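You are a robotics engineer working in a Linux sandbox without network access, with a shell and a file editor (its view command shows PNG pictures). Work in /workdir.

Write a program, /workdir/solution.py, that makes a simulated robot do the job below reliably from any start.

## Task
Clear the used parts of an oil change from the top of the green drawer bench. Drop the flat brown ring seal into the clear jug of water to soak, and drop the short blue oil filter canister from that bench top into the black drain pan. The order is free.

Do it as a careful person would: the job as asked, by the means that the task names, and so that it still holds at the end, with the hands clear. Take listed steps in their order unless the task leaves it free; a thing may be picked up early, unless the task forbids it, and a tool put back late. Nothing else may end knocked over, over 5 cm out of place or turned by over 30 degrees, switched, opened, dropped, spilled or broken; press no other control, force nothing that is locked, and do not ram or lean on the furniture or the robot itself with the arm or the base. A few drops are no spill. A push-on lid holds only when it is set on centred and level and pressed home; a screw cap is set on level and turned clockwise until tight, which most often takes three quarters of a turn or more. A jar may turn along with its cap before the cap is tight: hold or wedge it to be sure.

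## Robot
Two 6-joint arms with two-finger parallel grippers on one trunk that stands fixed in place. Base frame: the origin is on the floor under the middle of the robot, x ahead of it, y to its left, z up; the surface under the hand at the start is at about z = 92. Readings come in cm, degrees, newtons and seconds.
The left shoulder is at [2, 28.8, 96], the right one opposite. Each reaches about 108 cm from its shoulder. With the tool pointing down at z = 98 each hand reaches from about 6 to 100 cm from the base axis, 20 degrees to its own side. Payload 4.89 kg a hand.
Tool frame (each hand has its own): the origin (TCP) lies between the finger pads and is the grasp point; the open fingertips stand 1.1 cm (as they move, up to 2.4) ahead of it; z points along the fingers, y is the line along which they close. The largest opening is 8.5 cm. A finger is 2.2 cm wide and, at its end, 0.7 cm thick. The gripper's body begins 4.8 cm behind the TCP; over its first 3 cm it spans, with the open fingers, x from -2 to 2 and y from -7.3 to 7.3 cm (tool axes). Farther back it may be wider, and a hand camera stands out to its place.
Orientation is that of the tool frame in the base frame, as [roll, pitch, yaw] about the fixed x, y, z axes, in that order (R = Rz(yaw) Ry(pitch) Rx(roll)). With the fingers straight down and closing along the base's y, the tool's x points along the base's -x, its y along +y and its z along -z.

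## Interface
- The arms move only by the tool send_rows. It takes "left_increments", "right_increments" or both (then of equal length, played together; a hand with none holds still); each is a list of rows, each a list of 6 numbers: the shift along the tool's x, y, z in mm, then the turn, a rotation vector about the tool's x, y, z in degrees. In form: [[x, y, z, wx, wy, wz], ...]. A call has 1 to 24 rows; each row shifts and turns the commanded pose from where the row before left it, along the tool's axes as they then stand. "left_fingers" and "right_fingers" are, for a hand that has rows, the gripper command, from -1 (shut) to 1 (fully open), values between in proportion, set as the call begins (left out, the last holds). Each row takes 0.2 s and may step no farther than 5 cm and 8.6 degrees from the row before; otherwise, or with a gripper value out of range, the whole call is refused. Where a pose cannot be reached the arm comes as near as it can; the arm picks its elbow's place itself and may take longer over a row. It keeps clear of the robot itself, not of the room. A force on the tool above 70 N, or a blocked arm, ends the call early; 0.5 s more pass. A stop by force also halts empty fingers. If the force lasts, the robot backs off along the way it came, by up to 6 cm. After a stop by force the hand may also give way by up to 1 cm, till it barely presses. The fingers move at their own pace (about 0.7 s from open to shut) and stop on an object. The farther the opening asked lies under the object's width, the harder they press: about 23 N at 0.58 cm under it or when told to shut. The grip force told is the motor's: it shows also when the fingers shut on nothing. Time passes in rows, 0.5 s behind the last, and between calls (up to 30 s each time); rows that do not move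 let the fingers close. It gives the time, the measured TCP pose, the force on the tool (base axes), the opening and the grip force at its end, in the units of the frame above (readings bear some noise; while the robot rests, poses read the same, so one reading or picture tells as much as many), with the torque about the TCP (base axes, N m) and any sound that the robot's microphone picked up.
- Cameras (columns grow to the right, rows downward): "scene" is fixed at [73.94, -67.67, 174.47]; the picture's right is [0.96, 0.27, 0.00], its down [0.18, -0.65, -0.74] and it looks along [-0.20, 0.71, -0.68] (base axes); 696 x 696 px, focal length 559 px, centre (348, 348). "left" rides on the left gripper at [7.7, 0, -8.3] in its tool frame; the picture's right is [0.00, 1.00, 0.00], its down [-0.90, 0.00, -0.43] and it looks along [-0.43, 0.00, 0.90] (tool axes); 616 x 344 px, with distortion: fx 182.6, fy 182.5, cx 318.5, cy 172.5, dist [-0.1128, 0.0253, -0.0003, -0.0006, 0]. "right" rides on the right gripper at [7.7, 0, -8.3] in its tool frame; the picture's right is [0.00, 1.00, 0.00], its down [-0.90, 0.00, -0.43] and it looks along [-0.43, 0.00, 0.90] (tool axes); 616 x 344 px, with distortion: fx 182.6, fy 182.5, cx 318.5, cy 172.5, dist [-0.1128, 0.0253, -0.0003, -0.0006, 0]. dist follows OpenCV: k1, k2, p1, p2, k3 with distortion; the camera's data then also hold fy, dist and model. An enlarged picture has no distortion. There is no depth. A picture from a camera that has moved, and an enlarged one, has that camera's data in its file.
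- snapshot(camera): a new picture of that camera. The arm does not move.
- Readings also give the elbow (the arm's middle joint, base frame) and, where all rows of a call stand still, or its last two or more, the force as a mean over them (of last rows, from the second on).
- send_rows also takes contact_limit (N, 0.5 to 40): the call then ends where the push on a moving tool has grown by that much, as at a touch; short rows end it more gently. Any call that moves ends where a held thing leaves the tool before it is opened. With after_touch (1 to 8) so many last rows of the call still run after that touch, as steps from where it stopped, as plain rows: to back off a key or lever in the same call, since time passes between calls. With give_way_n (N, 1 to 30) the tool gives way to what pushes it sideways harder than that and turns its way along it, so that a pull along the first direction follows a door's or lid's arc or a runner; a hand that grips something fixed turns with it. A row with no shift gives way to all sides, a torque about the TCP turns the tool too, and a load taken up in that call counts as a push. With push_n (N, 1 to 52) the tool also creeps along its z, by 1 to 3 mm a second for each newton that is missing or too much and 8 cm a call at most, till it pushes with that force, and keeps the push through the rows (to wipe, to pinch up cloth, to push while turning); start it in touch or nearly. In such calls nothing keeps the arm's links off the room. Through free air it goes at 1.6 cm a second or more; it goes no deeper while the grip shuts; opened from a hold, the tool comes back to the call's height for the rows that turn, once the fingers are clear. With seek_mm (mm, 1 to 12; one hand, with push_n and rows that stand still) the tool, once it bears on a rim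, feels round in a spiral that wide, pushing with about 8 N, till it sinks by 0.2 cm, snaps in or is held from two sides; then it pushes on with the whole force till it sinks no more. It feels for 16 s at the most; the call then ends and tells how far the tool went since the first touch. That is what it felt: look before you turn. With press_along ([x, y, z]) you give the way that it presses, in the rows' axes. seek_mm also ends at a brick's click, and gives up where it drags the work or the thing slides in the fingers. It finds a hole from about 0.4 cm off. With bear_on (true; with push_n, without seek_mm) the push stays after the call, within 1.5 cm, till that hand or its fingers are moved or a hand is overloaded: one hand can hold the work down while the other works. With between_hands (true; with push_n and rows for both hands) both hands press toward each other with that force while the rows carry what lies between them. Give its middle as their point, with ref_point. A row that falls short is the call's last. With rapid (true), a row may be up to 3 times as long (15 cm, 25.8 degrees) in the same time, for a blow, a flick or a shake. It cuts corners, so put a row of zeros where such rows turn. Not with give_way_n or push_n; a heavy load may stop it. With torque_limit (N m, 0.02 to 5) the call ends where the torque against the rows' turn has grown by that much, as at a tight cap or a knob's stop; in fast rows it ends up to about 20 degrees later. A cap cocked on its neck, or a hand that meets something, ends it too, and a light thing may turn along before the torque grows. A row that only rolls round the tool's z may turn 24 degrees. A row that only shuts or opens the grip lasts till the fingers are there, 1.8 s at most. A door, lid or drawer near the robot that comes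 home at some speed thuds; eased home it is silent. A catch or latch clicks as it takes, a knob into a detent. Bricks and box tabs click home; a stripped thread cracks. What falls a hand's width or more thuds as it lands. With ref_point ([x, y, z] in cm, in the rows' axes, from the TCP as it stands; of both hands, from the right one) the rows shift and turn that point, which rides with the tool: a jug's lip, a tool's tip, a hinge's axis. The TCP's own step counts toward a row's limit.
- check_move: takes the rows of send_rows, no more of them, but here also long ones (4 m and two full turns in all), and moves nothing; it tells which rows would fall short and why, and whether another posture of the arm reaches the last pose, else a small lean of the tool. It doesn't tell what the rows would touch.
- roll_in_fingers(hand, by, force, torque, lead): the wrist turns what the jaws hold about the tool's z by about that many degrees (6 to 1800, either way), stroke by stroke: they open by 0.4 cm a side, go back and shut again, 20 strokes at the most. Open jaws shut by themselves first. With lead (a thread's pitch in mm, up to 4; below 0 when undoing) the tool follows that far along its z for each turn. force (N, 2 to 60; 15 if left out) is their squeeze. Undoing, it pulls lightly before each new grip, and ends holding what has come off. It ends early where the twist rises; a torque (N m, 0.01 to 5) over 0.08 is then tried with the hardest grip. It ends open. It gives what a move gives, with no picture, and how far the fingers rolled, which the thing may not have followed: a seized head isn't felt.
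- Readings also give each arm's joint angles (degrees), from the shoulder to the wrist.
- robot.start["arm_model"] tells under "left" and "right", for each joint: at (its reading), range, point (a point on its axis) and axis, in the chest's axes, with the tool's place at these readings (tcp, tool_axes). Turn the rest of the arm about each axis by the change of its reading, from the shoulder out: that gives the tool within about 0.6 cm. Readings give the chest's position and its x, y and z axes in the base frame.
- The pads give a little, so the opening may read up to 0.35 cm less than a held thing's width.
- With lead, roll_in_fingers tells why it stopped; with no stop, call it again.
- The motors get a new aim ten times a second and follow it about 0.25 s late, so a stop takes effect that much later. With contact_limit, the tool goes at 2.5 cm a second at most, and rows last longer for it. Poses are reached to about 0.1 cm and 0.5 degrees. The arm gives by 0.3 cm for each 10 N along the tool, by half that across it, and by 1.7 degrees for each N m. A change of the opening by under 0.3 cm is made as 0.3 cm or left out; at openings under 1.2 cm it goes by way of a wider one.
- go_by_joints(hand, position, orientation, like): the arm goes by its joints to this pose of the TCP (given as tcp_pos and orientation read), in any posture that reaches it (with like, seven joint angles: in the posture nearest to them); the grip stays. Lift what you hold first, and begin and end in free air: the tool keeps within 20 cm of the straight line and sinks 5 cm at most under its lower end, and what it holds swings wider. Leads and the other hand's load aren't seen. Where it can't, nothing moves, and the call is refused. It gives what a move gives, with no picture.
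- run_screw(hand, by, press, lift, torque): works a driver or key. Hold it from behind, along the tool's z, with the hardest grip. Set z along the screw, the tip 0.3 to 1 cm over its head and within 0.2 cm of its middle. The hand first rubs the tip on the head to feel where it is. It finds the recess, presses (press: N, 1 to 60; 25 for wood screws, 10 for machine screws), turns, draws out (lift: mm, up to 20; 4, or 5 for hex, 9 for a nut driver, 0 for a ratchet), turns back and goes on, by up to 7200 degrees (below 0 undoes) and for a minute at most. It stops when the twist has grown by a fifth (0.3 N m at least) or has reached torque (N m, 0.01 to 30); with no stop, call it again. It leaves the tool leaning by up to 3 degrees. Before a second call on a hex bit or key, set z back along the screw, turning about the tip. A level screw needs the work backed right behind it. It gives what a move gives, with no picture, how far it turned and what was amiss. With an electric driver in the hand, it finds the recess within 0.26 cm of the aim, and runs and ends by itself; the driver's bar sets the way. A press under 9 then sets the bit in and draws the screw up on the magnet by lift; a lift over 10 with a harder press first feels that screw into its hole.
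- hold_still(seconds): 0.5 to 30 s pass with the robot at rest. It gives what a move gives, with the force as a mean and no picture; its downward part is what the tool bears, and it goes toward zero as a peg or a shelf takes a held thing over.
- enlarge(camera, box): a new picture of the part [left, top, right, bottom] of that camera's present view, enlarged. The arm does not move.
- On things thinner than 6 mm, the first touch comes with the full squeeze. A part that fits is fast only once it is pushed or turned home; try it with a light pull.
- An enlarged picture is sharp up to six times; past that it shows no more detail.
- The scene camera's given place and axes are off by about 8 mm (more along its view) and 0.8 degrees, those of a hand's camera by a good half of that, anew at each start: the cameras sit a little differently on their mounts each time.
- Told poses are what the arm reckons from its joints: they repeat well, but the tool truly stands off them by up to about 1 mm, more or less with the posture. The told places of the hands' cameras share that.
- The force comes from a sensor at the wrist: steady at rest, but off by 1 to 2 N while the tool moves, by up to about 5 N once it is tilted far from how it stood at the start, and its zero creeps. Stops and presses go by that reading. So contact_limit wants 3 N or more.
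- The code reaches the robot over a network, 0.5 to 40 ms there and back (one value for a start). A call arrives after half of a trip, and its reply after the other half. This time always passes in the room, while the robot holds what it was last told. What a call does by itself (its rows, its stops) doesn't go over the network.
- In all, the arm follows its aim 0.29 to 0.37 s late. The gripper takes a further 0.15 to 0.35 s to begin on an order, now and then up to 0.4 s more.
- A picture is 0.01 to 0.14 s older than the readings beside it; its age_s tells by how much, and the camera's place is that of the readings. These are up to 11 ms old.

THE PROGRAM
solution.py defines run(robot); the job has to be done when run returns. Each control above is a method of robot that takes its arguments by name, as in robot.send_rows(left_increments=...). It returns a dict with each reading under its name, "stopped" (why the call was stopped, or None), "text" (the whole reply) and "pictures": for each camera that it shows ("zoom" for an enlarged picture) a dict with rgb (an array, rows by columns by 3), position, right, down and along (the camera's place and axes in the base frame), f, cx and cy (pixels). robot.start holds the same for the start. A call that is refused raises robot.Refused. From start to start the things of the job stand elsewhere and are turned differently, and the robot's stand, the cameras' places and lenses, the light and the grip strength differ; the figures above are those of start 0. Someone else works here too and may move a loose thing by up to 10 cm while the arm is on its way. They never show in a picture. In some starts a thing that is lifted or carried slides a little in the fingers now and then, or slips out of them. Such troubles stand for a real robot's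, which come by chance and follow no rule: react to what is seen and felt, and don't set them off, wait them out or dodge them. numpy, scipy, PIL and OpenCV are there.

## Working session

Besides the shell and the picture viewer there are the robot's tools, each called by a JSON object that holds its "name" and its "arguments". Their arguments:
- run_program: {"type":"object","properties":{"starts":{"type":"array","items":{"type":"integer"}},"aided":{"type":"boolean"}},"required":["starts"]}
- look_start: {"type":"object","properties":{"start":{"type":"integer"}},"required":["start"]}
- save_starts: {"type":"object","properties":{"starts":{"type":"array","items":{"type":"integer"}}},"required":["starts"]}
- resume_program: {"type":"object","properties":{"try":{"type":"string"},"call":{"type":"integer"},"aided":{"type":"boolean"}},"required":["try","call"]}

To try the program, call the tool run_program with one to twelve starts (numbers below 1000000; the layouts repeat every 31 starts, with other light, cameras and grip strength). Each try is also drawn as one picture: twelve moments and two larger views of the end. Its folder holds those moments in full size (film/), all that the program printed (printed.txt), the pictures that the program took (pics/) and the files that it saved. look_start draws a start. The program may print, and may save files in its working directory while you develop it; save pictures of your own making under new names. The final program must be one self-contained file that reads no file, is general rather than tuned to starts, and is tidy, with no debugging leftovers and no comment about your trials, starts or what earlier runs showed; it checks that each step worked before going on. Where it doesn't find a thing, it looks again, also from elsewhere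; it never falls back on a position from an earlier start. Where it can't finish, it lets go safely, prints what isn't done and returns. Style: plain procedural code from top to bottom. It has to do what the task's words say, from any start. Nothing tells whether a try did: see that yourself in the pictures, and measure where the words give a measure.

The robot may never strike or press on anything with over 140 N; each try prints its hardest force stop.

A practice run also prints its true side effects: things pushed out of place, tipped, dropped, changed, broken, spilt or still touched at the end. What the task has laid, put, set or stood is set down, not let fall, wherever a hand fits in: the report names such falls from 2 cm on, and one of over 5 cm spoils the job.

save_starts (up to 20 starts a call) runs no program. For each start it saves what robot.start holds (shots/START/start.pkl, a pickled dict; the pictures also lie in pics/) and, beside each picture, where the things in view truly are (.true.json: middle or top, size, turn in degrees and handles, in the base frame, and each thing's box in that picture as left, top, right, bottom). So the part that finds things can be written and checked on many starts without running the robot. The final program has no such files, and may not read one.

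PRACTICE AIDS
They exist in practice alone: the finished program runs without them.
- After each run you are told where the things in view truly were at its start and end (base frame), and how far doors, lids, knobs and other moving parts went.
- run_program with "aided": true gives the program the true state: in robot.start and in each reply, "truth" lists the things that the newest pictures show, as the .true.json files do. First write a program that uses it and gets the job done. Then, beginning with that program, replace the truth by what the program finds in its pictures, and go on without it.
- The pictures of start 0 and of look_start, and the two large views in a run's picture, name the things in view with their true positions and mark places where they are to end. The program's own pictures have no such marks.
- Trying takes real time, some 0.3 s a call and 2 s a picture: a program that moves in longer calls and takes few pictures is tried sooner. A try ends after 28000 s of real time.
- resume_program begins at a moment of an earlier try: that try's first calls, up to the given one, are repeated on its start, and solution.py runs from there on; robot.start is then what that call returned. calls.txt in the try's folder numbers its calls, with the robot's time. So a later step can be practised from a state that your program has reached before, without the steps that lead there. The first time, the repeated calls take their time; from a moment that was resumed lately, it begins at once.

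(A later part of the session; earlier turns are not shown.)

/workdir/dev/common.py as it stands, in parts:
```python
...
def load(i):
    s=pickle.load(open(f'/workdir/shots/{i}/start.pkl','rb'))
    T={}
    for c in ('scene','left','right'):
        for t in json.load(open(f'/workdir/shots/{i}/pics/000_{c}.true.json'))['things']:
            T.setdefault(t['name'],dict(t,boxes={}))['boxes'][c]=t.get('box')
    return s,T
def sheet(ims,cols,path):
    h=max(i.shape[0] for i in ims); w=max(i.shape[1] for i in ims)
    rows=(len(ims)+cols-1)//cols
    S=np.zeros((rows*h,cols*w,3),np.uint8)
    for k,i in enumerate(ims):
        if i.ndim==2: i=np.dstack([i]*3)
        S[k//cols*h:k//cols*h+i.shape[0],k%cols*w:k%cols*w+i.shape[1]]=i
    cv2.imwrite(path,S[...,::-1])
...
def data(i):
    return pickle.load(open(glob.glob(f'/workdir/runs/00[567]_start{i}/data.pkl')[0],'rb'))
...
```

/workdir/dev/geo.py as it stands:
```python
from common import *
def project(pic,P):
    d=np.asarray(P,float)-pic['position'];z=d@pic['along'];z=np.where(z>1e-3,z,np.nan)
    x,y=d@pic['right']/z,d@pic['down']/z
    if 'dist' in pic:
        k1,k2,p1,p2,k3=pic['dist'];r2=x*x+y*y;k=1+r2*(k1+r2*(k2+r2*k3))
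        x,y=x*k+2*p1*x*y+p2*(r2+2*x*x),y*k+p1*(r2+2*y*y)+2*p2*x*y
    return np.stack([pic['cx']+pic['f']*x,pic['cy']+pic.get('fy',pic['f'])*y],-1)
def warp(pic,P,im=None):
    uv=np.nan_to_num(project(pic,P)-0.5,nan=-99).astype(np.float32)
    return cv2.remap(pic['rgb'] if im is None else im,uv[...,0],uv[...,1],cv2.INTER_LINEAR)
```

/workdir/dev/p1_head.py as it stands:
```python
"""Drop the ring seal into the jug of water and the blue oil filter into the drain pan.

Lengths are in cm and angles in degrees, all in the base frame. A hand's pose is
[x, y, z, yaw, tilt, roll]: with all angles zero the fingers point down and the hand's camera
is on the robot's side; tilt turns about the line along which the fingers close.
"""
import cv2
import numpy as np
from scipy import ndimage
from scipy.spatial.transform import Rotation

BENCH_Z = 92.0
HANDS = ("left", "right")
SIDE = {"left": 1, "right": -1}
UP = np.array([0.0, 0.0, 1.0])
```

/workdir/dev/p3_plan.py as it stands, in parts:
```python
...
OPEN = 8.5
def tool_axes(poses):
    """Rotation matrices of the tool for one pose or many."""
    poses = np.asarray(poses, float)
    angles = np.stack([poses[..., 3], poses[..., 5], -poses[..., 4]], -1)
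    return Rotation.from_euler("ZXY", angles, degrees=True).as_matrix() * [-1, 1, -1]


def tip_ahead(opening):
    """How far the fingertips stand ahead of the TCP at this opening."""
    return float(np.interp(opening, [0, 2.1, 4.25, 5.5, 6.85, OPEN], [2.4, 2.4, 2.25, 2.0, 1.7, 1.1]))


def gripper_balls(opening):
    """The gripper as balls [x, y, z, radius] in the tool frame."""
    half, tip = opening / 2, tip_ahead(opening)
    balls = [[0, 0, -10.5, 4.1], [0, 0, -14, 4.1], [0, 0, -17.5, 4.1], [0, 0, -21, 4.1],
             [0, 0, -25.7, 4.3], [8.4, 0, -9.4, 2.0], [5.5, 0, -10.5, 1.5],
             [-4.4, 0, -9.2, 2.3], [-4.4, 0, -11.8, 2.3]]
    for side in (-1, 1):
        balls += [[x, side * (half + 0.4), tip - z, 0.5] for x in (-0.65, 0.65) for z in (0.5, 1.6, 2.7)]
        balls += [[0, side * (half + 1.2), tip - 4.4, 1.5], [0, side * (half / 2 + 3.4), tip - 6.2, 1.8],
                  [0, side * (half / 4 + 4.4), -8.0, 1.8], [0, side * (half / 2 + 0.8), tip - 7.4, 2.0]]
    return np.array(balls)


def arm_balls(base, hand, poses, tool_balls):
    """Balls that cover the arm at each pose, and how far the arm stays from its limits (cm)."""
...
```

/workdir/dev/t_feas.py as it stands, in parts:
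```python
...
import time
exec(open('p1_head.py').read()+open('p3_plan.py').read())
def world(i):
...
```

View /workdir/dev/a.png

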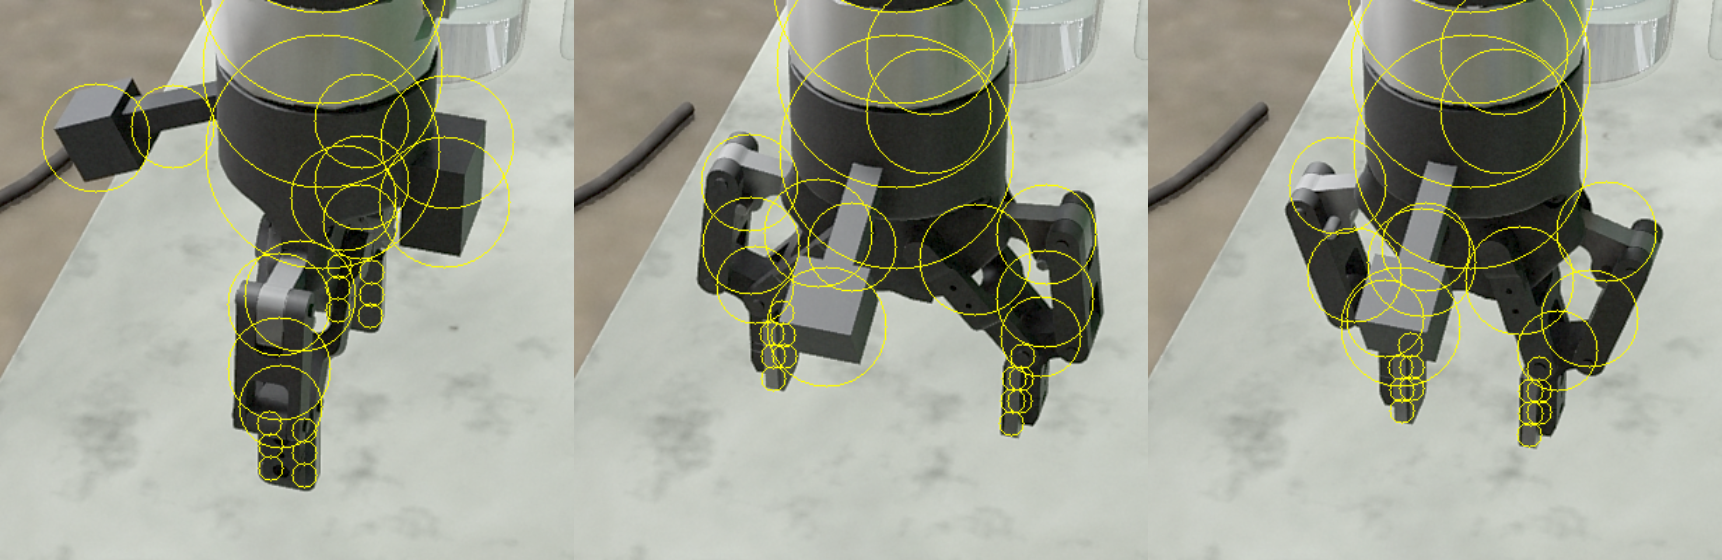

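```bash
cd /workdir/dev; cat > t_col.py <<'E'
from geo import *
Ws=pickle.load(open('worlds.pkl','rb'))
def feats(p):
    rgb=cv2.GaussianBlur(p['rgb'].astype(np.float32),(0,0),0.8)
    L=np.log(rgb+8)
    F=np.dstack([L.mean(2),L[...,0]-L[...,1],L[...,2]-L[...,1]])
    Y,X=np.meshgrid(np.arange(-50,50,1.),np.arange(42,92,1.)); P=np.dstack([X,Y,X*0+92])
    s=warp(p,P,F).reshape(-1,3); c=warp(p,P,rgb).reshape(-1,3).max(1); s=s[c>0]; c=c[c>0]
    lum=np.percentile(s[:,0],65)
    ok=(s[:,0]>lum-0.35)&(c<247)
    ref=np.array([lum,*np.median(s[ok,1:],0)])
    return F-ref,ref,(c>=247).mean()
st={}
for i in range(31):
    D=data(i); W=Ws[i]
    for tag,p in [('scene',D['start']['pictures']['scene'])]+[('hand',s[2]) for s in D['shots'][:5]]:
        F,ref,clip=feats(p); st.setdefault(('ref',tag),[]).append(ref); st.setdefault(('clip',tag),[]).append([clip]*3)
        def add(n,xy,z,rad=0.8):
            a=np.arange(6)*1.047
            P=np.stack([xy[0]+rad*np.cos(a),xy[1]+rad*np.sin(a),0*a+92+z],-1); uv=project(p,P)
            H,Wd=F.shape[:2]
            if not(np.all(uv>3) and np.all(uv<[Wd-3,H-3])): return
            if tag=='hand' and (uv[:,1].max()>205 or abs(uv[:,0].mean()-318)>250): return
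            st.setdefault((n,tag),[]).append(np.median(warp(p,P[None],F)[0],0))
        add('water',W['jug'],4.5,2); add('seal',W['seal'],.7,1.55); add('filter',W['filter'],8,1.5); add('pan',W['pan'],5,6)
        add('gcap',W['gcan'],23.5); add('kcap',W['wcan'],22); add('wcan',W['wcan'],15); add('rcap',W['bottle'],21.3,.5); add('bottle',W['bottle'],15); add('wfil',W['wfilter'],9)
        for q in W['pistons']: add('piston',q,6.4,2)
        rng=np.random.default_rng(i)
        for k in range(20):
            q=rng.uniform([42,-50],[70,50])
            if min(np.linalg.norm(q-W[n]) for n in('jug','pan','filter'))>22: add('bench',q,0,.1)
np.set_printoptions(precision=2,suppress=True,linewidth=200)
for k in sorted(st):
    v=np.array(st[k]); print('%-7s %-5s %4d'%(*k,len(v)),'L',np.percentile(v[:,0],[3,15,50,85,97]),'r',np.percentile(v[:,1],[3,15,50,85,97]),'b',np.percentile(v[:,2],[3,15,50,85,97]))
E
python3 t_col.py
```

```text
bench   hand   469 L [-0.14 -0.05  0.04  0.1   0.14] r [-0.01 -0.    0.    0.01  0.05] b [-0.02 -0.    0.    0.01  0.07]
bench   scene  141 L [-0.39 -0.13  0.07  0.18  0.26] r [-0.02 -0.01  0.    0.01  0.02] b [-0.03 -0.02  0.01  0.02  0.08]
bottle  hand    48 L [-0.96 -0.91 -0.77 -0.69 -0.63] r [-0.67 -0.65 -0.61 -0.55 -0.5 ] b [0.78 0.81 0.84 0.86 0.87]
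bottle  scene   23 L [-1.15 -1.03 -0.68 -0.46 -0.37] r [-0.68 -0.66 -0.51 -0.39  1.4 ] b [-0.02  0.67  0.8   0.85  0.88]
clip    hand   155 L [0.   0.   0.01 0.15 0.34] r [0.   0.   0.01 0.15 0.34] b [0.   0.   0.01 0.15 0.34]
clip    scene   31 L [0.   0.   0.01 0.03 0.11] r [0.   0.   0.01 0.03 0.11] b [0.   0.   0.01 0.03 0.11]
filter  hand    77 L [-0.92 -0.74 -0.63 -0.46 -0.39] r [-0.79 -0.71 -0.67 -0.58 -0.55] b [-0.18  0.73  0.77  0.81  0.83]
filter  scene   31 L [-1.21 -0.83 -0.56 -0.47 -0.35] r [-0.77 -0.7  -0.6  -0.46 -0.38] b [0.61 0.71 0.77 0.82 0.88]
gcap    hand    50 L [-1.6  -1.38 -0.9  -0.69 -0.65] r [-0.87 -0.84 -0.78 -0.73 -0.65] b [-0.62 -0.59 -0.54 -0.49 -0.44]
gcap    scene   28 L [-1.97 -1.75 -0.62 -0.51 -0.45] r [-0.87 -0.81 -0.74 -0.7  -0.62] b [-0.65 -0.6  -0.52 -0.48 -0.42]
kcap    hand    40 L [-1.75 -1.48 -1.18 -1.01 -0.96] r [-0.08 -0.06 -0.02 -0.    0.01] b [-0.04 -0.01  0.02  0.05  0.06]
kcap    scene   26 L [-2.22 -2.03 -1.11 -0.94 -0.83] r [-0.03 -0.02  0.01  0.04  0.1 ] b [-0.11 -0.04  0.04  0.07  0.07]
pan     hand    57 L [-1.99 -1.93 -1.72 -1.54 -1.38] r [-0.04 -0.03  0.    0.04  0.06] b [0.02 0.03 0.05 0.07 0.08]
pan     scene   31 L [-1.92 -1.9  -1.59 -1.36 -1.21] r [0.   0.01 0.02 0.05 0.12] b [0.03 0.04 0.05 0.08 0.09]
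piston  hand   239 L [-0.56 -0.45 -0.32 -0.16 -0.06] r [-0.02 -0.01  0.    0.01  0.03] b [0.01 0.03 0.04 0.05 0.06]
piston  scene  113 L [-1.61 -1.01 -0.22 -0.13 -0.03] r [-0.78 -0.56  0.    0.01  0.03] b [-0.57 -0.4   0.04  0.06  0.07]
rcap    hand    31 L [-1.26 -1.09 -0.91 -0.77 -0.62] r [0.46 0.63 0.94 1.45 1.58] b [-0.39 -0.21 -0.13 -0.08 -0.04]
rcap    scene   23 L [-1.82 -1.74 -0.97 -0.73 -0.3 ] r [-0.55 -0.28  0.4   1.22  1.45] b [-0.13 -0.09  0.15  0.79  0.97]
ref     hand   155 L [5.11 5.18 5.28 5.4  5.48] r [-0.11 -0.09 -0.05 -0.02 -0.  ] b [-0.19 -0.15 -0.11 -0.08 -0.06]
ref     scene   31 L [4.99 5.1  5.16 5.25 5.37] r [-0.11 -0.08 -0.06 -0.03 -0.  ] b [-0.19 -0.15 -0.11 -0.07 -0.06]
seal    hand    94 L [-0.8  -0.67 -0.4  -0.2  -0.1 ] r [0.04 0.12 0.23 0.37 0.46] b [-0.14 -0.1  -0.05 -0.02 -0.  ]
seal    scene   31 L [-0.96 -0.53 -0.08  0.12  0.18] r [0.   0.01 0.05 0.27 0.46] b [-0.11 -0.06 -0.    0.02  0.04]
water   hand    94 L [-0.2  -0.15 -0.11 -0.06 -0.01] r [-0.05 -0.04 -0.04 -0.03 -0.03] b [0.02 0.03 0.04 0.04 0.05]
water   scene   31 L [-0.21 -0.19 -0.11 -0.06 -0.04] r [-0.05 -0.05 -0.04 -0.03 -0.03] b [0.02 0.02 0.04 0.05 0.06]
wcan    hand    51 L [-1.23 -0.21  0.06  0.2   0.31] r [0.01 0.02 0.03 0.05 0.09] b [-0.03  0.    0.03  0.07  0.15]
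wcan    scene   26 L [-1.41 -0.75 -0.41  0.07  0.24] r [-0.65 -0.06  0.01  0.04  0.06] b [-0.44 -0.15 -0.03  0.05  0.09]
wfil    hand    61 L [0.02 0.12 0.25 0.32 0.35] r [0.02 0.03 0.04 0.06 0.09] b [0.03 0.04 0.06 0.1  0.15]
wfil    scene   26 L [-0.99 -0.56  0.31  0.39  0.4 ] r [-0.15  0.01  0.05  0.07  1.23] b [-0.02  0.03  0.08  0.14  0.41]
```

```bash
cd /workdir/dev; cat > t_v.py <<'E'
exec(open('t_col.py').read().split("st={}")[0])
ims=[]
for i,k in ((2,3),(24,2),(12,0),(9,-1)):
    D=data(i); p=D['shots'][k][2] if k>=0 else D['start']['pictures']['scene']
    F,ref,c=feats(p)
    g=lambda v,s:np.clip(128+v*s,0,255).astype(np.uint8)
    sl=slice(330,674) if k<0 else slice(None)
    ims+=[p['rgb'][sl,:616],g(F[...,2],1800)[sl,:616],g(F[...,2]-F[...,1],1200)[sl,:616]]
sheet(ims,3,'a.png')
E
python3 t_v.py
```

```text
(no output)
```

View /workdir/dev/a.png

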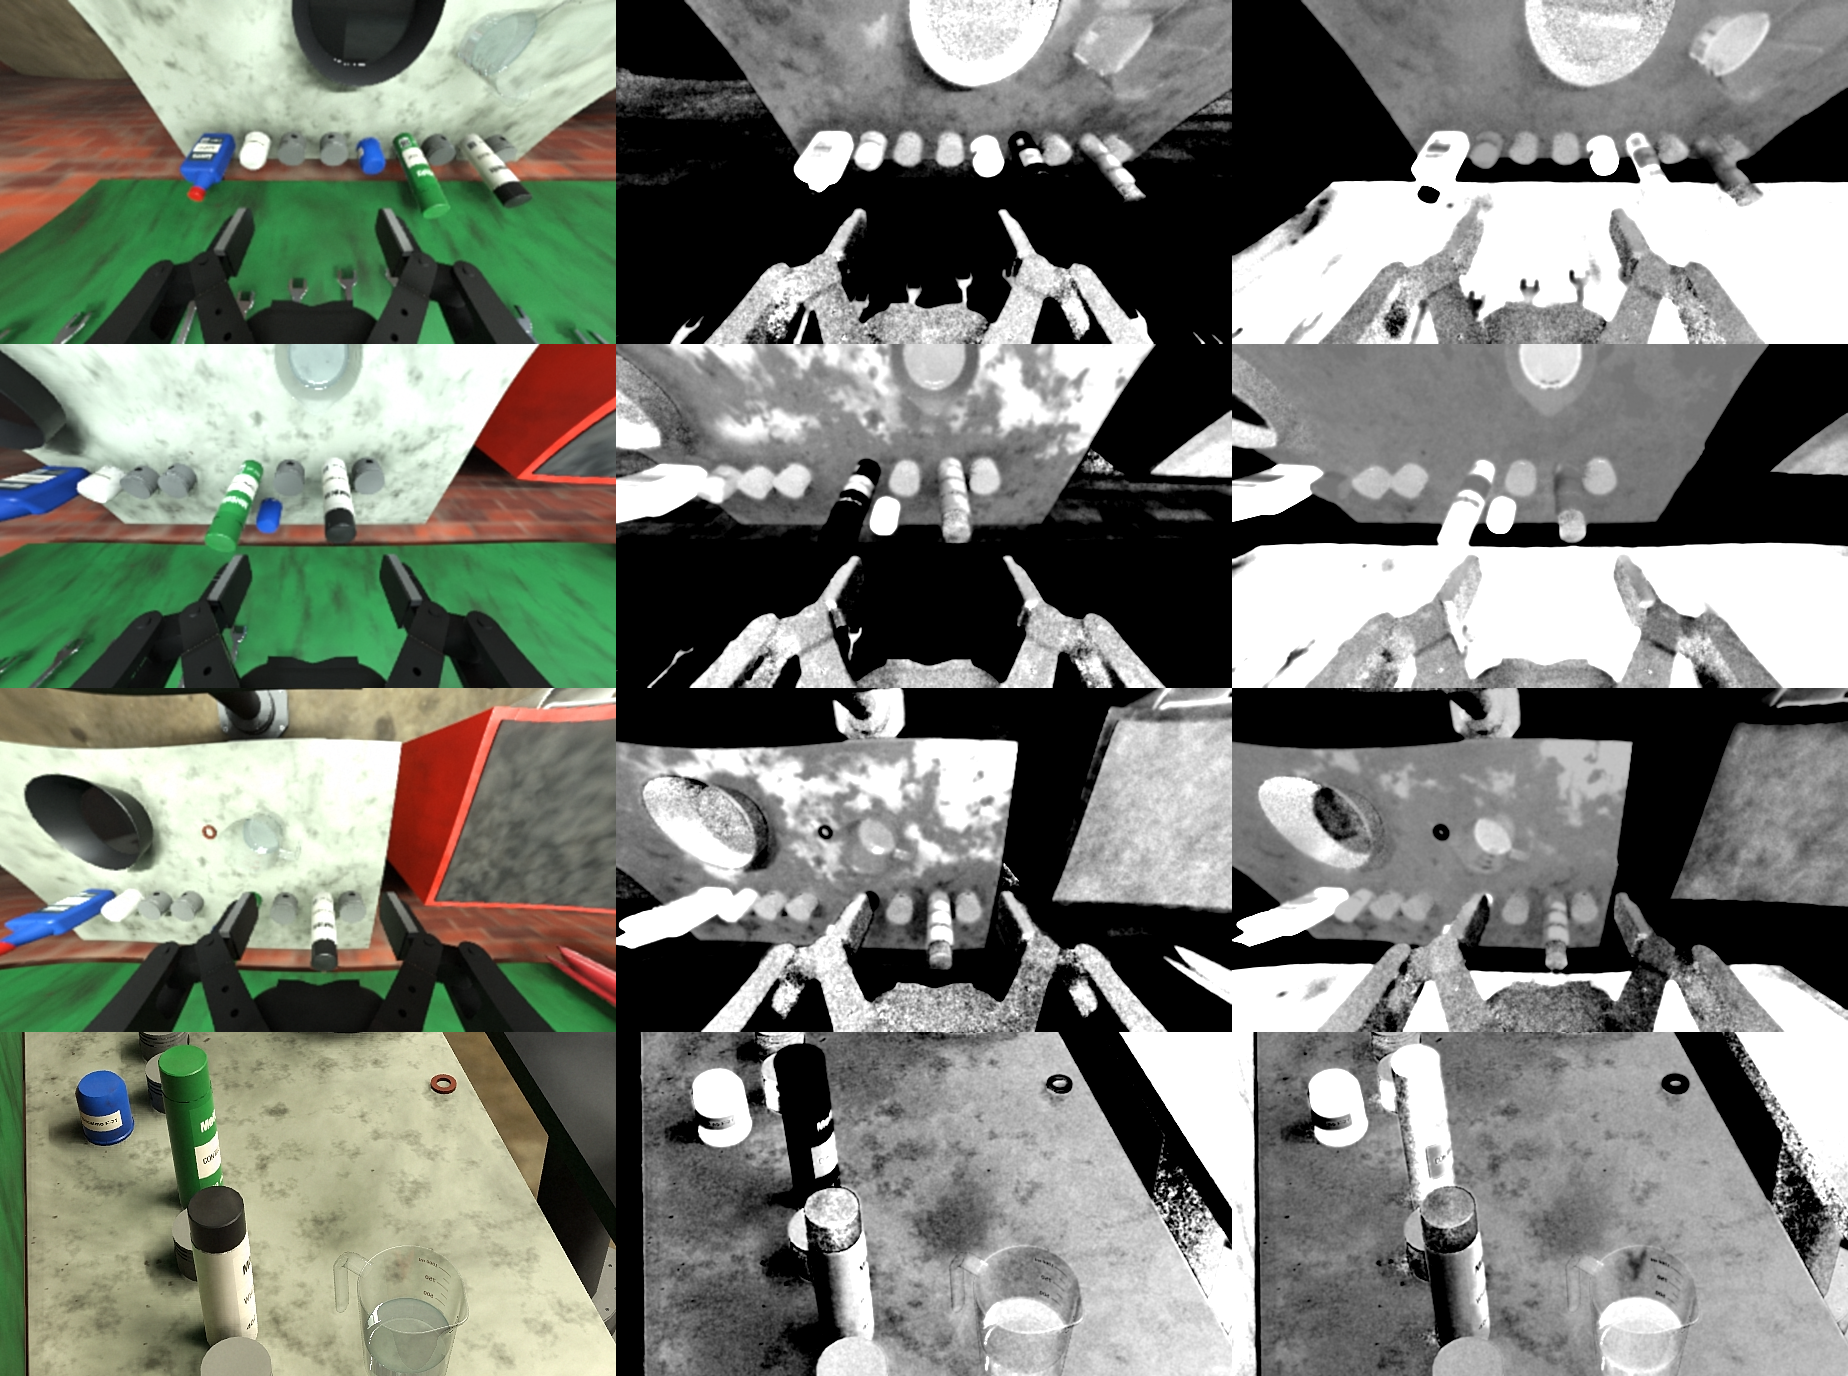

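```bash
cd /workdir/dev; python3 - <<'E'
s=open('p3_plan.py').read()
a=s.index("    balls = [[0, 0, -10.5"); b=s.index("    return np.array(balls)")
s=s[:a]+'''    balls = [[0, 0, z, 4.1] for z in (-11, -14, -17.5, -21)] + [[0, 0, -25.7, 4.3], [0, 0, -8.2, 2.2]]
    balls += [[8.4, 0, -9.4, 2.0], [5.5, 0, -10.5, 1.5]]
    balls += [[-4.4, 0, -9.2, 2.3], [-4.4, 0, -11.8, 2.3], [-4.0, 0, -16.3, 1.3]]
    for side in (-1, 1):
        for x in (-0.65, 0.65):
            balls += [[x, side * (half + y), tip - z, radius]
                      for y, z, radius in ((0.35, 0.45, 0.5), (0.6, 1.5, 0.7), (0.7, 2.8, 0.8), (2.1, 5.2, 1.1))]
            balls += [[x, side * (3.7 + 0.65 * half), tip - 7.4, 1.1], [x, side * (5.3 + 0.28 * half), tip - 9.6, 1.1]]
        balls += [[0, side * (half + 1.1), tip - 4.1, 1.4], [0, side * (0.6 * half + 0.9), tip - 6.5, 2.0]]
'''+s[b:]
open('p3_plan.py','w').write(s)
E
cat > p4_see.py <<'E'
# ---------------------------------------------------------------- seeing

# Round things by their colour and their profile, as (height, radius) pairs.
SHAPES = {
    "seal": ("brown", [(0, 2.05), (0.7, 2.05)]),
    "filter": ("blue", [(0, 3.78), (0.5, 3.78), (0.6, 3.55), (8.3, 3.55), (9.4, 2.8)]),
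    "pan": ("black", [(0, 10.0), (7.6, 12.1)]),
    "jug": ("water", [(0.4, 4.7), (5.7, 5.1)]),
    "green can": ("green", [(0, 3.1), (25.5, 3.1)]),
    "capped can": ("black", [(19, 3.1), (23.5, 3.1)]),
    "bottle": ("blue", [(0, 4.3), (16.5, 4.3), (19.5, 2)]),
    "white canister": ("white", [(0, 3.7), (10, 3.7), (11, 3)]),
    "piston": ("grey", [(0, 4.0), (6.4, 4.0)]),
}


def project(view, points):
    """Pixel places of points in a picture; far outside it for points behind the camera."""
    local = (np.asarray(points, np.float32) - view["position"].astype(np.float32)) @ np.array(
        [view["right"], view["down"], view["along"]], np.float32).T
    depth = np.maximum(local[..., 2], 0.01)
    x, y = np.clip(local[..., 0] / depth, -9, 9), np.clip(local[..., 1] / depth, -9, 9)
    if "dist" in view:
        k1, k2, p1, p2, k3 = (float(value) for value in view["dist"])
        r2 = x * x + y * y
        gain = 1 + r2 * (k1 + r2 * (k2 + r2 * k3))
        x, y = (x * gain + 2 * p1 * x * y + p2 * (r2 + 2 * x * x),
                y * gain + p1 * (r2 + 2 * y * y) + 2 * p2 * x * y)
    return np.stack([view["cx"] + view["f"] * x, view["cy"] + view.get("fy", view["f"]) * y], -1)


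def sample(view, image, points):
    """What an image of this view holds at a table of points; 0 outside it."""
    pixels = np.clip(project(view, points) - 0.5, -9, 9999).astype(np.float32)
    return cv2.remap(image, pixels, None, cv2.INTER_LINEAR)


def bench_grid(xs, ys):
    """Points of the bench's plane, a row for each x and a column for each y."""
    x, y = np.meshgrid(xs, ys, indexing="ij")
    return np.dstack([x, y, np.full(x.shape, BENCH_Z)])


def ramp(values, zero, one):
    return np.clip((values - zero) / (one - zero), 0, 1)


def add_colours(view):
    """Rate each pixel for each colour, measured against the bench so that the light drops out."""
    rgb = cv2.GaussianBlur(view["rgb"].astype(np.float32), (0, 0), 0.7)
    logs = np.log(rgb + 8)
    tones = np.dstack([logs.mean(2), logs[..., 0] - logs[..., 1], logs[..., 2] - logs[..., 1]])
    unclipped = ramp(rgb.max(2), 252, 246)
    table = sample(view, np.dstack([tones, unclipped]), bench_grid(np.arange(35, 100, 0.5), np.arange(-60, 65, 0.5)))
    table = table.reshape(-1, 4)
    table = table[(table[:, 0] > 4) & (np.abs(table[:, 1] + 0.05) < 0.15) & (np.abs(table[:, 2] + 0.1) < 0.2)]
    if len(table) < 50:
        table = np.array([[5.3, -0.05, -0.11, 1.0]])
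    level = np.percentile(table[:, 0], 65)
    usable = table[(table[:, 0] > level - 0.35) & (table[:, 3] > 0.9)]
    cast = np.median(usable[:, 1:3] if len(usable) else table[:, 1:3], 0)
    light, red, blue = np.moveaxis(tones - np.r_[level, cast].astype(np.float32), 2, 0)
    dull = ramp(np.maximum(np.abs(red), np.abs(blue)), 0.25, 0.15)
    view["colours"] = {
        "bench": dull * ramp(light, -0.9, -0.6),
        "brown": ramp(red - blue, 0.08, 0.36) * ramp(red, 0.05, 0.15) * ramp(blue, -0.4, -0.25),
        "blue": ramp(blue, 0.12, 0.4) * ramp(red, 0, -0.15),
        "green": ramp(red, -0.25, -0.5) * ramp(blue, -0.15, -0.35),
        "black": ramp(light, -0.5, -0.9) * dull * ramp(blue, -0.09, -0.03),
        "white": ramp(red, 0.005, 0.025) * ramp(blue, 0, 0.03) * ramp(light, -0.4, -0.1) * dull,
        "grey": ramp(blue, 0, 0.03) * ramp(red, -0.035, -0.02) * ramp(light, 0.1, 0) * ramp(light, -1.2, -0.9)
        * dull * unclipped,
        "water": ramp(blue - red, 0.03, 0.07) * ramp(red, -0.008, -0.025) * ramp(light, -0.7, -0.45) * dull,
    }


def hide_balls(view, centres, radii):
    """Mark the pixels that the robot covers."""
    clear = np.ones(view["rgb"].shape[:2], np.uint8)
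    turn = np.linspace(0, 2 * np.pi, 12, endpoint=False)[:, None]
    for centre, radius in zip(centres, radii):
        ray = centre - view["position"]
        if ray @ view["along"] > radius + 0.5:
            across = np.cross(ray, view["down"])
            across /= np.linalg.norm(across)
            rim = centre + radius * (np.cos(turn) * across + np.sin(turn) * np.cross(across, ray / np.linalg.norm(ray)))
            cv2.fillConvexPoly(clear, np.clip(project(view, rim), -3000, 3000).astype(np.int32), 0)
    view["clear"] = clear.astype(np.float32)


def make_view(job, camera, picture):
    """A picture with its camera's place corrected, its colours rated and the robot masked out."""
    view = dict(picture, camera=camera, weight=0.4 if camera == "scene" else 1.0)
    if camera in HANDS:
        view["position"] = picture["position"] - tool_axes(pose_of(job, camera)) @ job["camera error"][camera]
    add_colours(view)
    centres, radii = [], []
    for hand in HANDS:
        balls = arm_balls(job["base"][hand], hand, pose_of(job, hand)[None], hand_balls(job, hand))
        centres.extend(balls[0][0])
        radii.extend(balls[1] + (0.2 if camera == hand else 1.0))
    hide_balls(view, centres, radii)
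    return view


def camera_error(shots):
    """How far the open finger pads appear from where they are, in the tool frame.

    shots holds (picture, pose) pairs of one hand; the pads' dark inner faces give sharp edges.
    """
    tip, edges, outward = tip_ahead(OPEN), [], []
    for y in (-OPEN / 2, OPEN / 2):
        edges += [[x, y, tip] for x in np.linspace(-0.8, 0.8, 8)] + [[-1.1, y, tip - z] for z in np.linspace(0.4, 2.4, 8)]
        outward += [[0, -np.sign(y), 0]] * 8 + [[-0.8, -0.6 * np.sign(y), 0]] * 8
    edges, outward, error = np.array(edges), np.array(outward), np.zeros(3)
    for step in (0.14, 0.03):
        shifts = error + step * (np.indices((17, 17, 17)).reshape(3, -1).T - 8)
        score = np.zeros(len(shifts))
        for picture, pose in shots:
            grey = cv2.GaussianBlur(picture["rgb"].astype(np.float32).mean(2), (0, 0), 0.7)
            for sign in (1, -1):
                points = (shifts[:, None] + edges + sign * (0.04 + step) * outward) @ tool_axes(pose).T + pose[:3]
                score += sign * np.sqrt(sample(picture, grey, points) + 20).mean(1)
        error = shifts[score.argmax()]
    return error


def solid(name, lie=None):
    """Points on a thing's surface about its middle on the bench; lie is its heading if on its side."""
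    profile = np.array(SHAPES[name][1], float)
    turn = np.linspace(0, 2 * np.pi, 32, endpoint=False)
    points = np.concatenate([np.stack([r * np.cos(turn), r * np.sin(turn), 0 * turn + z], 1) for z, r in profile])
    if lie is not None:
        points[:, 2] -= profile[-1, 0] / 2
        points = Rotation.from_euler("yz", [90, lie], degrees=True).apply(points) + [0, 0, profile[:, 1].max() - 0.1]
    return points


def outline(view, points, count):
    """Evenly spread points of a convex solid's outline in this view, and the outward direction at each."""
    rays = points - view["position"]
    middle = rays.mean(0) / np.linalg.norm(rays.mean(0))
    across = np.cross(middle, view["down"])
    flat = rays @ np.array([across, np.cross(middle, across)]).T / np.maximum(rays @ middle, 0.1)[:, None]
    hull = cv2.convexHull(flat.astype(np.float32), returnPoints=False).ravel()
    hull = np.r_[hull, hull[0]]
    way = np.r_[0, np.cumsum(np.linalg.norm(np.diff(flat[hull], axis=0), axis=1))]
    stops = (np.arange(count) + 0.5) * way[-1] / count
    rim = np.stack([np.interp(stops, way, points[hull, axis]) for axis in range(3)], 1)
    outward = np.cross(np.roll(rim, -1, 0) - np.roll(rim, 1, 0), rim - view["position"])
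    outward *= np.sign((outward * (rim - points.mean(0))).sum(1, keepdims=True))
    return rim, outward / np.maximum(np.linalg.norm(outward, axis=1, keepdims=True), 1e-9)


def match(views, name, points, places, band):
    """How well the thing's colour ends at its outline, for each of some nearby places.

    Gives the score summed over the views, and how many views' worth of outline was in sight.
    """
    middle = places.mean(0)
    score, sight = np.zeros(len(places)), np.zeros(len(places))
    for view in views:
        if (middle + points.mean(0) - view["position"]) @ view["along"] < 4:
            continue
        rim, outward = outline(view, points + middle, 40)
        image = np.dstack([view["colours"][SHAPES[name][0]], view["clear"]])
        inner, outer = (sample(view, image, (places - middle)[:, None] + rim + side * band * outward) for side in (-1, 1))
        seen = view["weight"] * inner[..., 1] * outer[..., 1]
        score += (seen * (inner[..., 0] - outer[..., 0])).mean(1)
        sight += seen.mean(1)
    return score, sight


def settle_on(views, name, place, lie=None):
    """Refine a rough place: {"at", "lie", "score", "quality"}, the quality being 1 at best."""
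    points = solid(name, lie)
    size = SHAPES[name][1][0][1]
    for step, band in ((0.4, min(0.9, size / 4)), (0.1, size / 10)):
        places = place + step * np.c_[np.indices((13, 13)).reshape(2, -1).T - 6, np.zeros(169)]
        score, sight = match(views, name, points, places, band)
        weights = np.maximum(score - (score.max() - 0.06 * np.ptp(score) - 1e-6), 0)
        place = weights @ places / weights.sum()
    best = score.argmax()
    return {"at": place, "lie": lie, "score": score[best], "quality": score[best] / max(sight[best], 0.4)}


def candidates(job, views, name, count, near=None, reach=13):
    """The best fits of a thing on the bench, or within reach of a place, best first."""
    step, size = (0.6, 0.5) if name == "seal" else (1.2, 1.2)
    low, high = (job["bench"].min(0), job["bench"].max(0)) if near is None else (near[:2] - reach, near[:2] + reach)
    grid = bench_grid(np.arange(low[0], high[0], step), np.arange(low[1], high[1], step))
    scores, tile, points = np.zeros(grid.shape[:2]), int(16 / step), solid(name)
    for i in range(0, grid.shape[0], tile):
        for j in range(0, grid.shape[1], tile):
            part = grid[i:i + tile, j:j + tile]
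            score = match(views, name, points, part.reshape(-1, 3), size)[0]
            scores[i:i + tile, j:j + tile] = score.reshape(part.shape[:2])
    peaks = (scores == ndimage.maximum_filter(scores, int(8 / step) | 1)) & (scores > 0.05)
    places = grid[peaks][np.argsort(-scores[peaks])]
    places = [place for place in places if inside_bench(job, place) > 0][:count]
    return sorted((settle_on(views, name, place) for place in places), key=lambda fit: -fit["score"])


def inside_bench(job, place):
    """How far a place lies inside the bench's edge."""
    return cv2.pointPolygonTest(job["bench"], (float(place[0]), float(place[1])), True)


def find_bench(job, views):
    """The bench top's four corners, and the wall as the line along its far edge."""
    grid = bench_grid(np.arange(15, 130, 0.5), np.arange(-110, 110, 0.5))
    votes, sight = 0, 0
    for view in views:
        seen = view["weight"] * sample(view, view["clear"], grid)
        votes, sight = votes + seen * sample(view, view["colours"]["bench"], grid), sight + seen
    pale = cv2.morphologyEx((votes > np.maximum(0.55 * sight, 0.7)).astype(np.uint8), cv2.MORPH_OPEN, np.ones((7, 7)))
    labels, count = ndimage.label(pale)
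    if count == 0:
        raise Setback("the bench top is not in sight")
    top = labels == 1 + np.bincount(labels.ravel())[1:].argmax()
    corners = cv2.boxPoints(cv2.minAreaRect(grid[top][:, :2].astype(np.float32)))
    first, second = corners[np.argsort(corners[:, 0])[2:]]
    normal = np.array([second[1] - first[1], first[0] - second[0]])
    normal *= np.sign(normal[0]) / np.linalg.norm(normal)
    job["bench"], job["wall"] = corners, (normal, float(normal @ first))


E
cat > p2_state.py <<'E'
class Setback(Exception):
    """A step did not work; the job goes on from a new look at the bench."""


def pose_of(job, hand):
    """The hand's measured pose, with the yaw counted on from where it last stood."""
    reading = job["reading"]
    axes = Rotation.from_euler("xyz", reading[hand + "_orientation"], degrees=True).as_matrix()
    yaw, roll, tilt = Rotation.from_matrix(axes * [-1, 1, -1]).as_euler("ZXY", degrees=True)
    yaw += 360 * round((job["yaw"][hand] - yaw) / 360)
    return np.array([*reading[hand + "_tcp_pos"], yaw, -tilt, roll])


def hand_balls(job, hand):
    """The gripper as it now stands, with what it holds."""
    return np.concatenate([gripper_balls(job["reading"][hand + "_grip_width"]), job["load"][hand]])


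E
cat > t_see.py <<'E'
from geo import *
import time,sys
exec(''.join(open(f).read() for f in ('p1_head.py','p2_state.py','p3_plan.py','p4_see.py')))
Ws=pickle.load(open('worlds.pkl','rb'))
def setup(i):
    D=data(i)
    job=dict(base={'left':np.array([6,42,96.]),'right':np.array([6,-42,96.])},yaw={'left':0,'right':0},load={h:np.zeros((0,4)) for h in HANDS})
    shots=[('S',c,D['start']['pictures'][c],D['start']) for c in ('scene','left','right')]+[s[:4] for s in D['shots']]
    job['camera error']={}
    for h in HANDS:
        sh=[]
        for tag,c,p,st in shots[:7]:
            if c==h: job['reading']=st; sh.append((p,pose_of(job,h)))
        job['camera error'][h]=camera_error(sh)
    views=[]
    for tag,c,p,st in shots:
        job['reading']=st; views.append(make_view(job,c,p))
    return job,views
if __name__=='__main__':
  np.set_printoptions(precision=2,suppress=True,linewidth=200)
  out={}
  for i in range(int(sys.argv[1]),31,int(sys.argv[2])):
    t=time.time(); job,views=setup(i); W=Ws[i]; V=views[:7]
    find_bench(job,V); r=dict(err=job['camera error'],bench=job['bench'],wall=job['wall'])
    for n in SHAPES: r[n]=candidates(job,V,n,8 if n=='piston' else 3)
    r['J']=candidates(job,views[7:8],'jug',1,np.r_[W['jug'],92]); r['JZ']=candidates(job,views[8:9],'jug',1,np.r_[W['jug'],92])
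    r['t']=time.time()-t; out[i]=r
  pickle.dump(out,open(f'see{sys.argv[1]}.pkl','wb'))
E
cat > t_rep.py <<'E'
import pickle,numpy as np
np.set_printoptions(precision=2,suppress=True,linewidth=220)
Ws=pickle.load(open('worlds.pkl','rb')); R={**pickle.load(open('see0.pkl','rb')),**pickle.load(open('see1.pkl','rb'))}
E=np.array([R[i]['err'][h] for i in R for h in ('left','right')]); print('cam err',E.mean(0),E.std(0),np.abs(E).max(0),'time',np.mean([r['t'] for r in R.values()]))
w=np.array([[ (R[i]['wall'][1])/R[i]['wall'][0][0]-Ws[i]['back'],np.degrees(R[i]['wall'][0][1]),*np.ptp(R[i]['bench'],axis=0)] for i in R]); print('wall',w.mean(0),w.min(0),w.max(0))
for n,k in (('seal','seal'),('filter','filter'),('pan','pan'),('jug','jug'),('J','jug'),('JZ','jug'),('green can','gcan'),('capped can','wcan'),('bottle','bottle'),('white canister','wfilter'),('piston','pistons')):
    good=[];bad=[];miss=[]
    for i in sorted(R):
        T=np.atleast_2d(Ws[i][k]); hit=set()
        for rank,c in enumerate(R[i][n]):
            d=c['at'][:2]-T; j=np.linalg.norm(d,axis=1).argmin()
            if np.linalg.norm(d[j])<2.5 and j not in hit:
                hit.add(j); good.append([*d[j],c['score'],c['quality'],i])
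                if rank>=len(T): miss.append((i,'rank',rank))
            else: bad.append([c['score'],c['quality'],i])
        if len(hit)<len(T): miss.append((i,len(T)-len(hit)))
    g=np.array(good);b=np.array(bad+[[0,0,-1]])
    print('%-10s'%n,'bias',g[:,:2].mean(0),'sd',g[:,:2].std(0),'max',np.abs(g[:,:2]).max(0),'score',np.percentile(g[:,2],[0,10,50]),'q',np.percentile(g[:,3],[0,10,50]),'| false score',np.sort(b[:,0])[-3:],'q',np.sort(b[:,1])[-3:],miss)
E
export OMP_NUM_THREADS=1 OPENBLAS_NUM_THREADS=1; (python3 t_see.py 0 2 & python3 t_see.py 1 2; wait); python3 t_rep.py
```

```text
cam err [ 0.02 -0.04  0.04] [0.33 0.25 0.43] [0.76 0.62 1.36] time 3.8161023662936304
wall [  1.82   0.18  76.64 130.44] [ -0.2  -0.9  70.5 123.5] [ 15.66   1.12  91.21 153.  ]
seal       bias [ 0.04 -0.12] sd [0.2  0.19] max [0.54 0.47] score [1.37 2.09 2.55] q [0.31 0.45 0.55] | false score [0.78 0.83 0.85] q [0.2  0.2  0.21] []
filter     bias [-0.06 -0.05] sd [0.28 0.19] max [0.76 0.6 ] score [0.98 2.09 3.4 ] q [0.28 0.52 0.7 ] | false score [1.53 1.57 1.61] q [0.29 0.3  0.31] [(10, 'rank', 1)]
pan        bias [ 0.26 -0.12] sd [0.27 0.27] max [0.88 0.56] score [3.12 3.59 4.03] q [0.77 0.78 0.82] | false score [0.56 0.57 0.61] q [0.16 0.18 0.23] []
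jug        bias [ 0.1 -0.1] sd [0.23 0.25] max [0.59 0.61] score [1.29 1.42 2.11] q [0.27 0.3  0.44] | false score [1.09 1.23 1.27] q [0.22 0.25 0.26] []
J          bias [-0.05 -0.07] sd [0.17 0.16] max [0.36 0.39] score [0.95 0.98 1.  ] q [0.95 0.98 1.  ] | false score [0] q [0] []
JZ         bias [0.03 0.01] sd [0.17 0.15] max [0.43 0.4 ] score [1. 1. 1.] q [1. 1. 1.] | false score [0] q [0] []
green can  bias [-0.2   0.03] sd [0.34 0.21] max [0.82 0.8 ] score [0.51 0.68 1.29] q [0.17 0.18 0.3 ] | false score [0.7  0.82 0.83] q [0.15 0.17 0.17] []
capped can bias [ 0.15 -0.25] sd [0.23 0.31] max [0.61 0.89] score [0.99 1.04 1.35] q [0.26 0.31 0.39] | false score [0.49 0.51 0.56] q [0.22 0.26 0.32] [(27, 1)]
bottle     bias [0.09 0.37] sd [0.54 0.45] max [1.33 1.35] score [0.91 1.1  1.31] q [0.23 0.25 0.28] | false score [1.5  1.63 1.68] q [0.32 0.33 0.37] [(1, 'rank', 1), (3, 'rank', 1), (14, 'rank', 1), (16, 'rank', 1), (17, 'rank', 1), (23, 'rank', 1), (27, 'rank', 1), (28, 'rank', 1), (29, 'rank', 1), (30, 'rank', 1)]
white canister bias [ 0.24 -0.13] sd [0.47 0.29] max [1.25 0.78] score [1.39 1.61 2.02] q [0.27 0.31 0.41] | false score [1.8  1.86 1.94] q [0.32 0.33 0.34] []
piston     bias [-0.05 -0.15] sd [0.37 0.31] max [0.97 0.98] score [0.84 1.46 2.15] q [0.18 0.29 0.44] | false score [1.59 1.7  1.77] q [0.3  0.31 0.33] [(1, 'rank', 5), (4, 'rank', 4), (5, 'rank', 4), (9, 'rank', 4), (12, 'rank', 4), (14, 'rank', 4), (18, 'rank', 5), (20, 'rank', 4), (22, 'rank', 4), (25, 'rank', 4), (26, 'rank', 4), (30, 'rank', 4)]
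```

```bash
cd /workdir/dev; python3 - <<'E'
s=open('p4_see.py').read()
s=s.replace('''"bench": dull * ramp(light, -0.9, -0.6),''','''"bench": ramp(np.abs(red), 0.12, 0.08) * ramp(blue, -0.12, -0.07) * ramp(blue, 0.2, 0.15) * ramp(light, -0.7, -0.45),''')
s=s.replace('''    view["colours"] = {''','''    view["colours"] = colours = {''')
s=s.replace('''ramp(light, -0.7, -0.45) * dull,
    }
''','''ramp(light, -0.7, -0.45) * dull,
    }
    colours["green and white"] = np.maximum(colours["green"], colours["white"])
    colours["black and white"] = np.maximum(colours["black"], colours["white"])
''')
s=s.replace('''"green can": ("green", ''','''"green can": ("green and white", ''').replace('''"capped can": ("black", [(19, 3.1), (23.5, 3.1)])''','''"capped can": ("black and white", [(0, 3.1), (23.5, 3.1)])''')
a=s.index("def match(");b=s.index("def candidates(")
s=s[:a]+'''def match(views, name, points, places, band):
    """For each view and each of some nearby places: the share of the outline at which the thing's colour ends."""
    middle, shares = places.mean(0), np.zeros((len(views), len(places)))
    for share, view in zip(shares, views):
        if (middle + points.mean(0) - view["position"]) @ view["along"] > 4:
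            rim, outward = outline(view, points + middle, 40)
            image = np.dstack([view["colours"][SHAPES[name][0]], view["clear"]])
            inner, outer = (sample(view, image, (places - middle)[:, None] + rim + side * band * outward)
                            for side in (-1, 1))
            share[:] = (inner[..., 1] * outer[..., 1] * (inner[..., 0] - outer[..., 0])).mean(1)
    return shares


def evidence(views, shares):
    """One score from many views, in which a whole outline counts for much more than parts of one."""
    return np.array([view["weight"] for view in views]) @ np.maximum(shares, 0)**3


def settle_on(views, name, place, lie=None):
    """Refine a rough place. The fit's share is that of the view which shows the thing best."""
    points, size = solid(name, lie), SHAPES[name][1][0][1]
    offsets = np.c_[np.indices((13, 13)).reshape(2, -1).T - 6, np.zeros(169)]
    fit = {"at": place, "lie": lie}
    for step, band in ((0.4, min(0.9, size / 4)), (0.1, size / 10)):
        places = fit["at"] + step * offsets
        shares = match(views, name, points, places, band)
        score = evidence(views, shares)
        weights = np.maximum(score - 0.85 * score.max(), 0) + 1e-12
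        fit["at"] = weights @ places / weights.sum()
        fit.setdefault("score", score.max())
        fit.setdefault("share", shares[:, score.argmax()].max())
    return fit


'''+s[b:]
s=s.replace("score = match(views, name, points, part.reshape(-1, 3), size)[0]","score = evidence(views, match(views, name, points, part.reshape(-1, 3), size))").replace("(scores > 0.05)","(scores > 0.005)")
open('p4_see.py','w').write(s)
s=open('t_rep.py').read().replace("'quality'","'share'")
open('t_rep.py','w').write(s)
E
export OMP_NUM_THREADS=1 OPENBLAS_NUM_THREADS=1; (python3 t_see.py 0 2 & python3 t_see.py 1 2; wait); python3 t_rep.py
```

```text
cam err [ 0.02 -0.04  0.04] [0.33 0.25 0.43] [0.76 0.62 1.36] time 3.331375975762644
wall [  0.75   0.1   70.71 124.84] [ -0.5   -0.36  69.5  123.  ] [  5.6    0.73  75.   132.5 ]
seal       bias [ 0.04 -0.13] sd [0.19 0.2 ] max [0.57 0.49] score [1.82 2.52 3.41] q [0.94 0.99 1.  ] | false score [0.29 0.33 0.34] q [0.73 0.76 0.95] []
filter     bias [-0.05 -0.07] sd [0.25 0.22] max [0.57 0.6 ] score [1.03 1.67 3.1 ] q [0.82 0.91 1.  ] | false score [0.49 0.53 0.67] q [0.69 0.75 0.78] []
pan        bias [ 0.15 -0.19] sd [0.23 0.21] max [0.62 0.58] score [1.62 1.78 2.16] q [0.79 0.88 0.93] | false score [0.02 0.02 0.02] q [0.26 0.32 0.33] []
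jug        bias [ 0.15 -0.1 ] sd [0.23 0.25] max [0.62 0.61] score [0.29 0.43 1.03] q [0.48 0.61 0.79] | false score [0.12 0.14 0.17] q [0.49 0.5  0.55] []
J          bias [-0.05 -0.07] sd [0.17 0.15] max [0.35 0.39] score [0.91 0.96 0.99] q [0.97 0.99 1.  ] | false score [0] q [0] []
JZ         bias [0.02 0.01] sd [0.17 0.15] max [0.43 0.4 ] score [0.95 0.99 1.  ] q [0.98 1.   1.  ] | false score [0] q [0] []
green can  bias [-0.07  0.08] sd [0.31 0.23] max [0.78 0.58] score [0.16 0.31 0.92] q [0.5  0.64 0.78] | false score [0.48 0.48 0.5 ] q [0.71 0.72 0.73] [(2, 1), (11, 'rank', 2), (23, 'rank', 2), (27, 'rank', 1), (30, 'rank', 2)]
capped can bias [-0.21  0.04] sd [0.21 0.22] max [0.7  0.58] score [0.38 0.5  0.72] q [0.52 0.63 0.74] | false score [0.36 0.36 0.42] q [0.55 0.55 0.64] [(25, 1)]
bottle     bias [0.16 0.39] sd [0.49 0.35] max [1.33 1.12] score [0.21 0.31 0.4 ] q [0.49 0.5  0.54] | false score [0.44 0.48 0.51] q [0.48 0.49 0.51] [(14, 'rank', 1), (16, 'rank', 1)]
white canister bias [ 0.29 -0.14] sd [0.37 0.27] max [1.1  0.81] score [0.99 1.41 1.91] q [0.8  0.87 0.95] | false score [0.72 0.81 0.95] q [0.77 0.77 0.82] []
piston     bias [-0.06 -0.13] sd [0.4  0.31] max [1.24 1.11] score [0.22 0.89 1.97] q [0.48 0.78 0.92] | false score [0.29 0.29 0.39] q [0.59 0.6  0.6 ] []
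```

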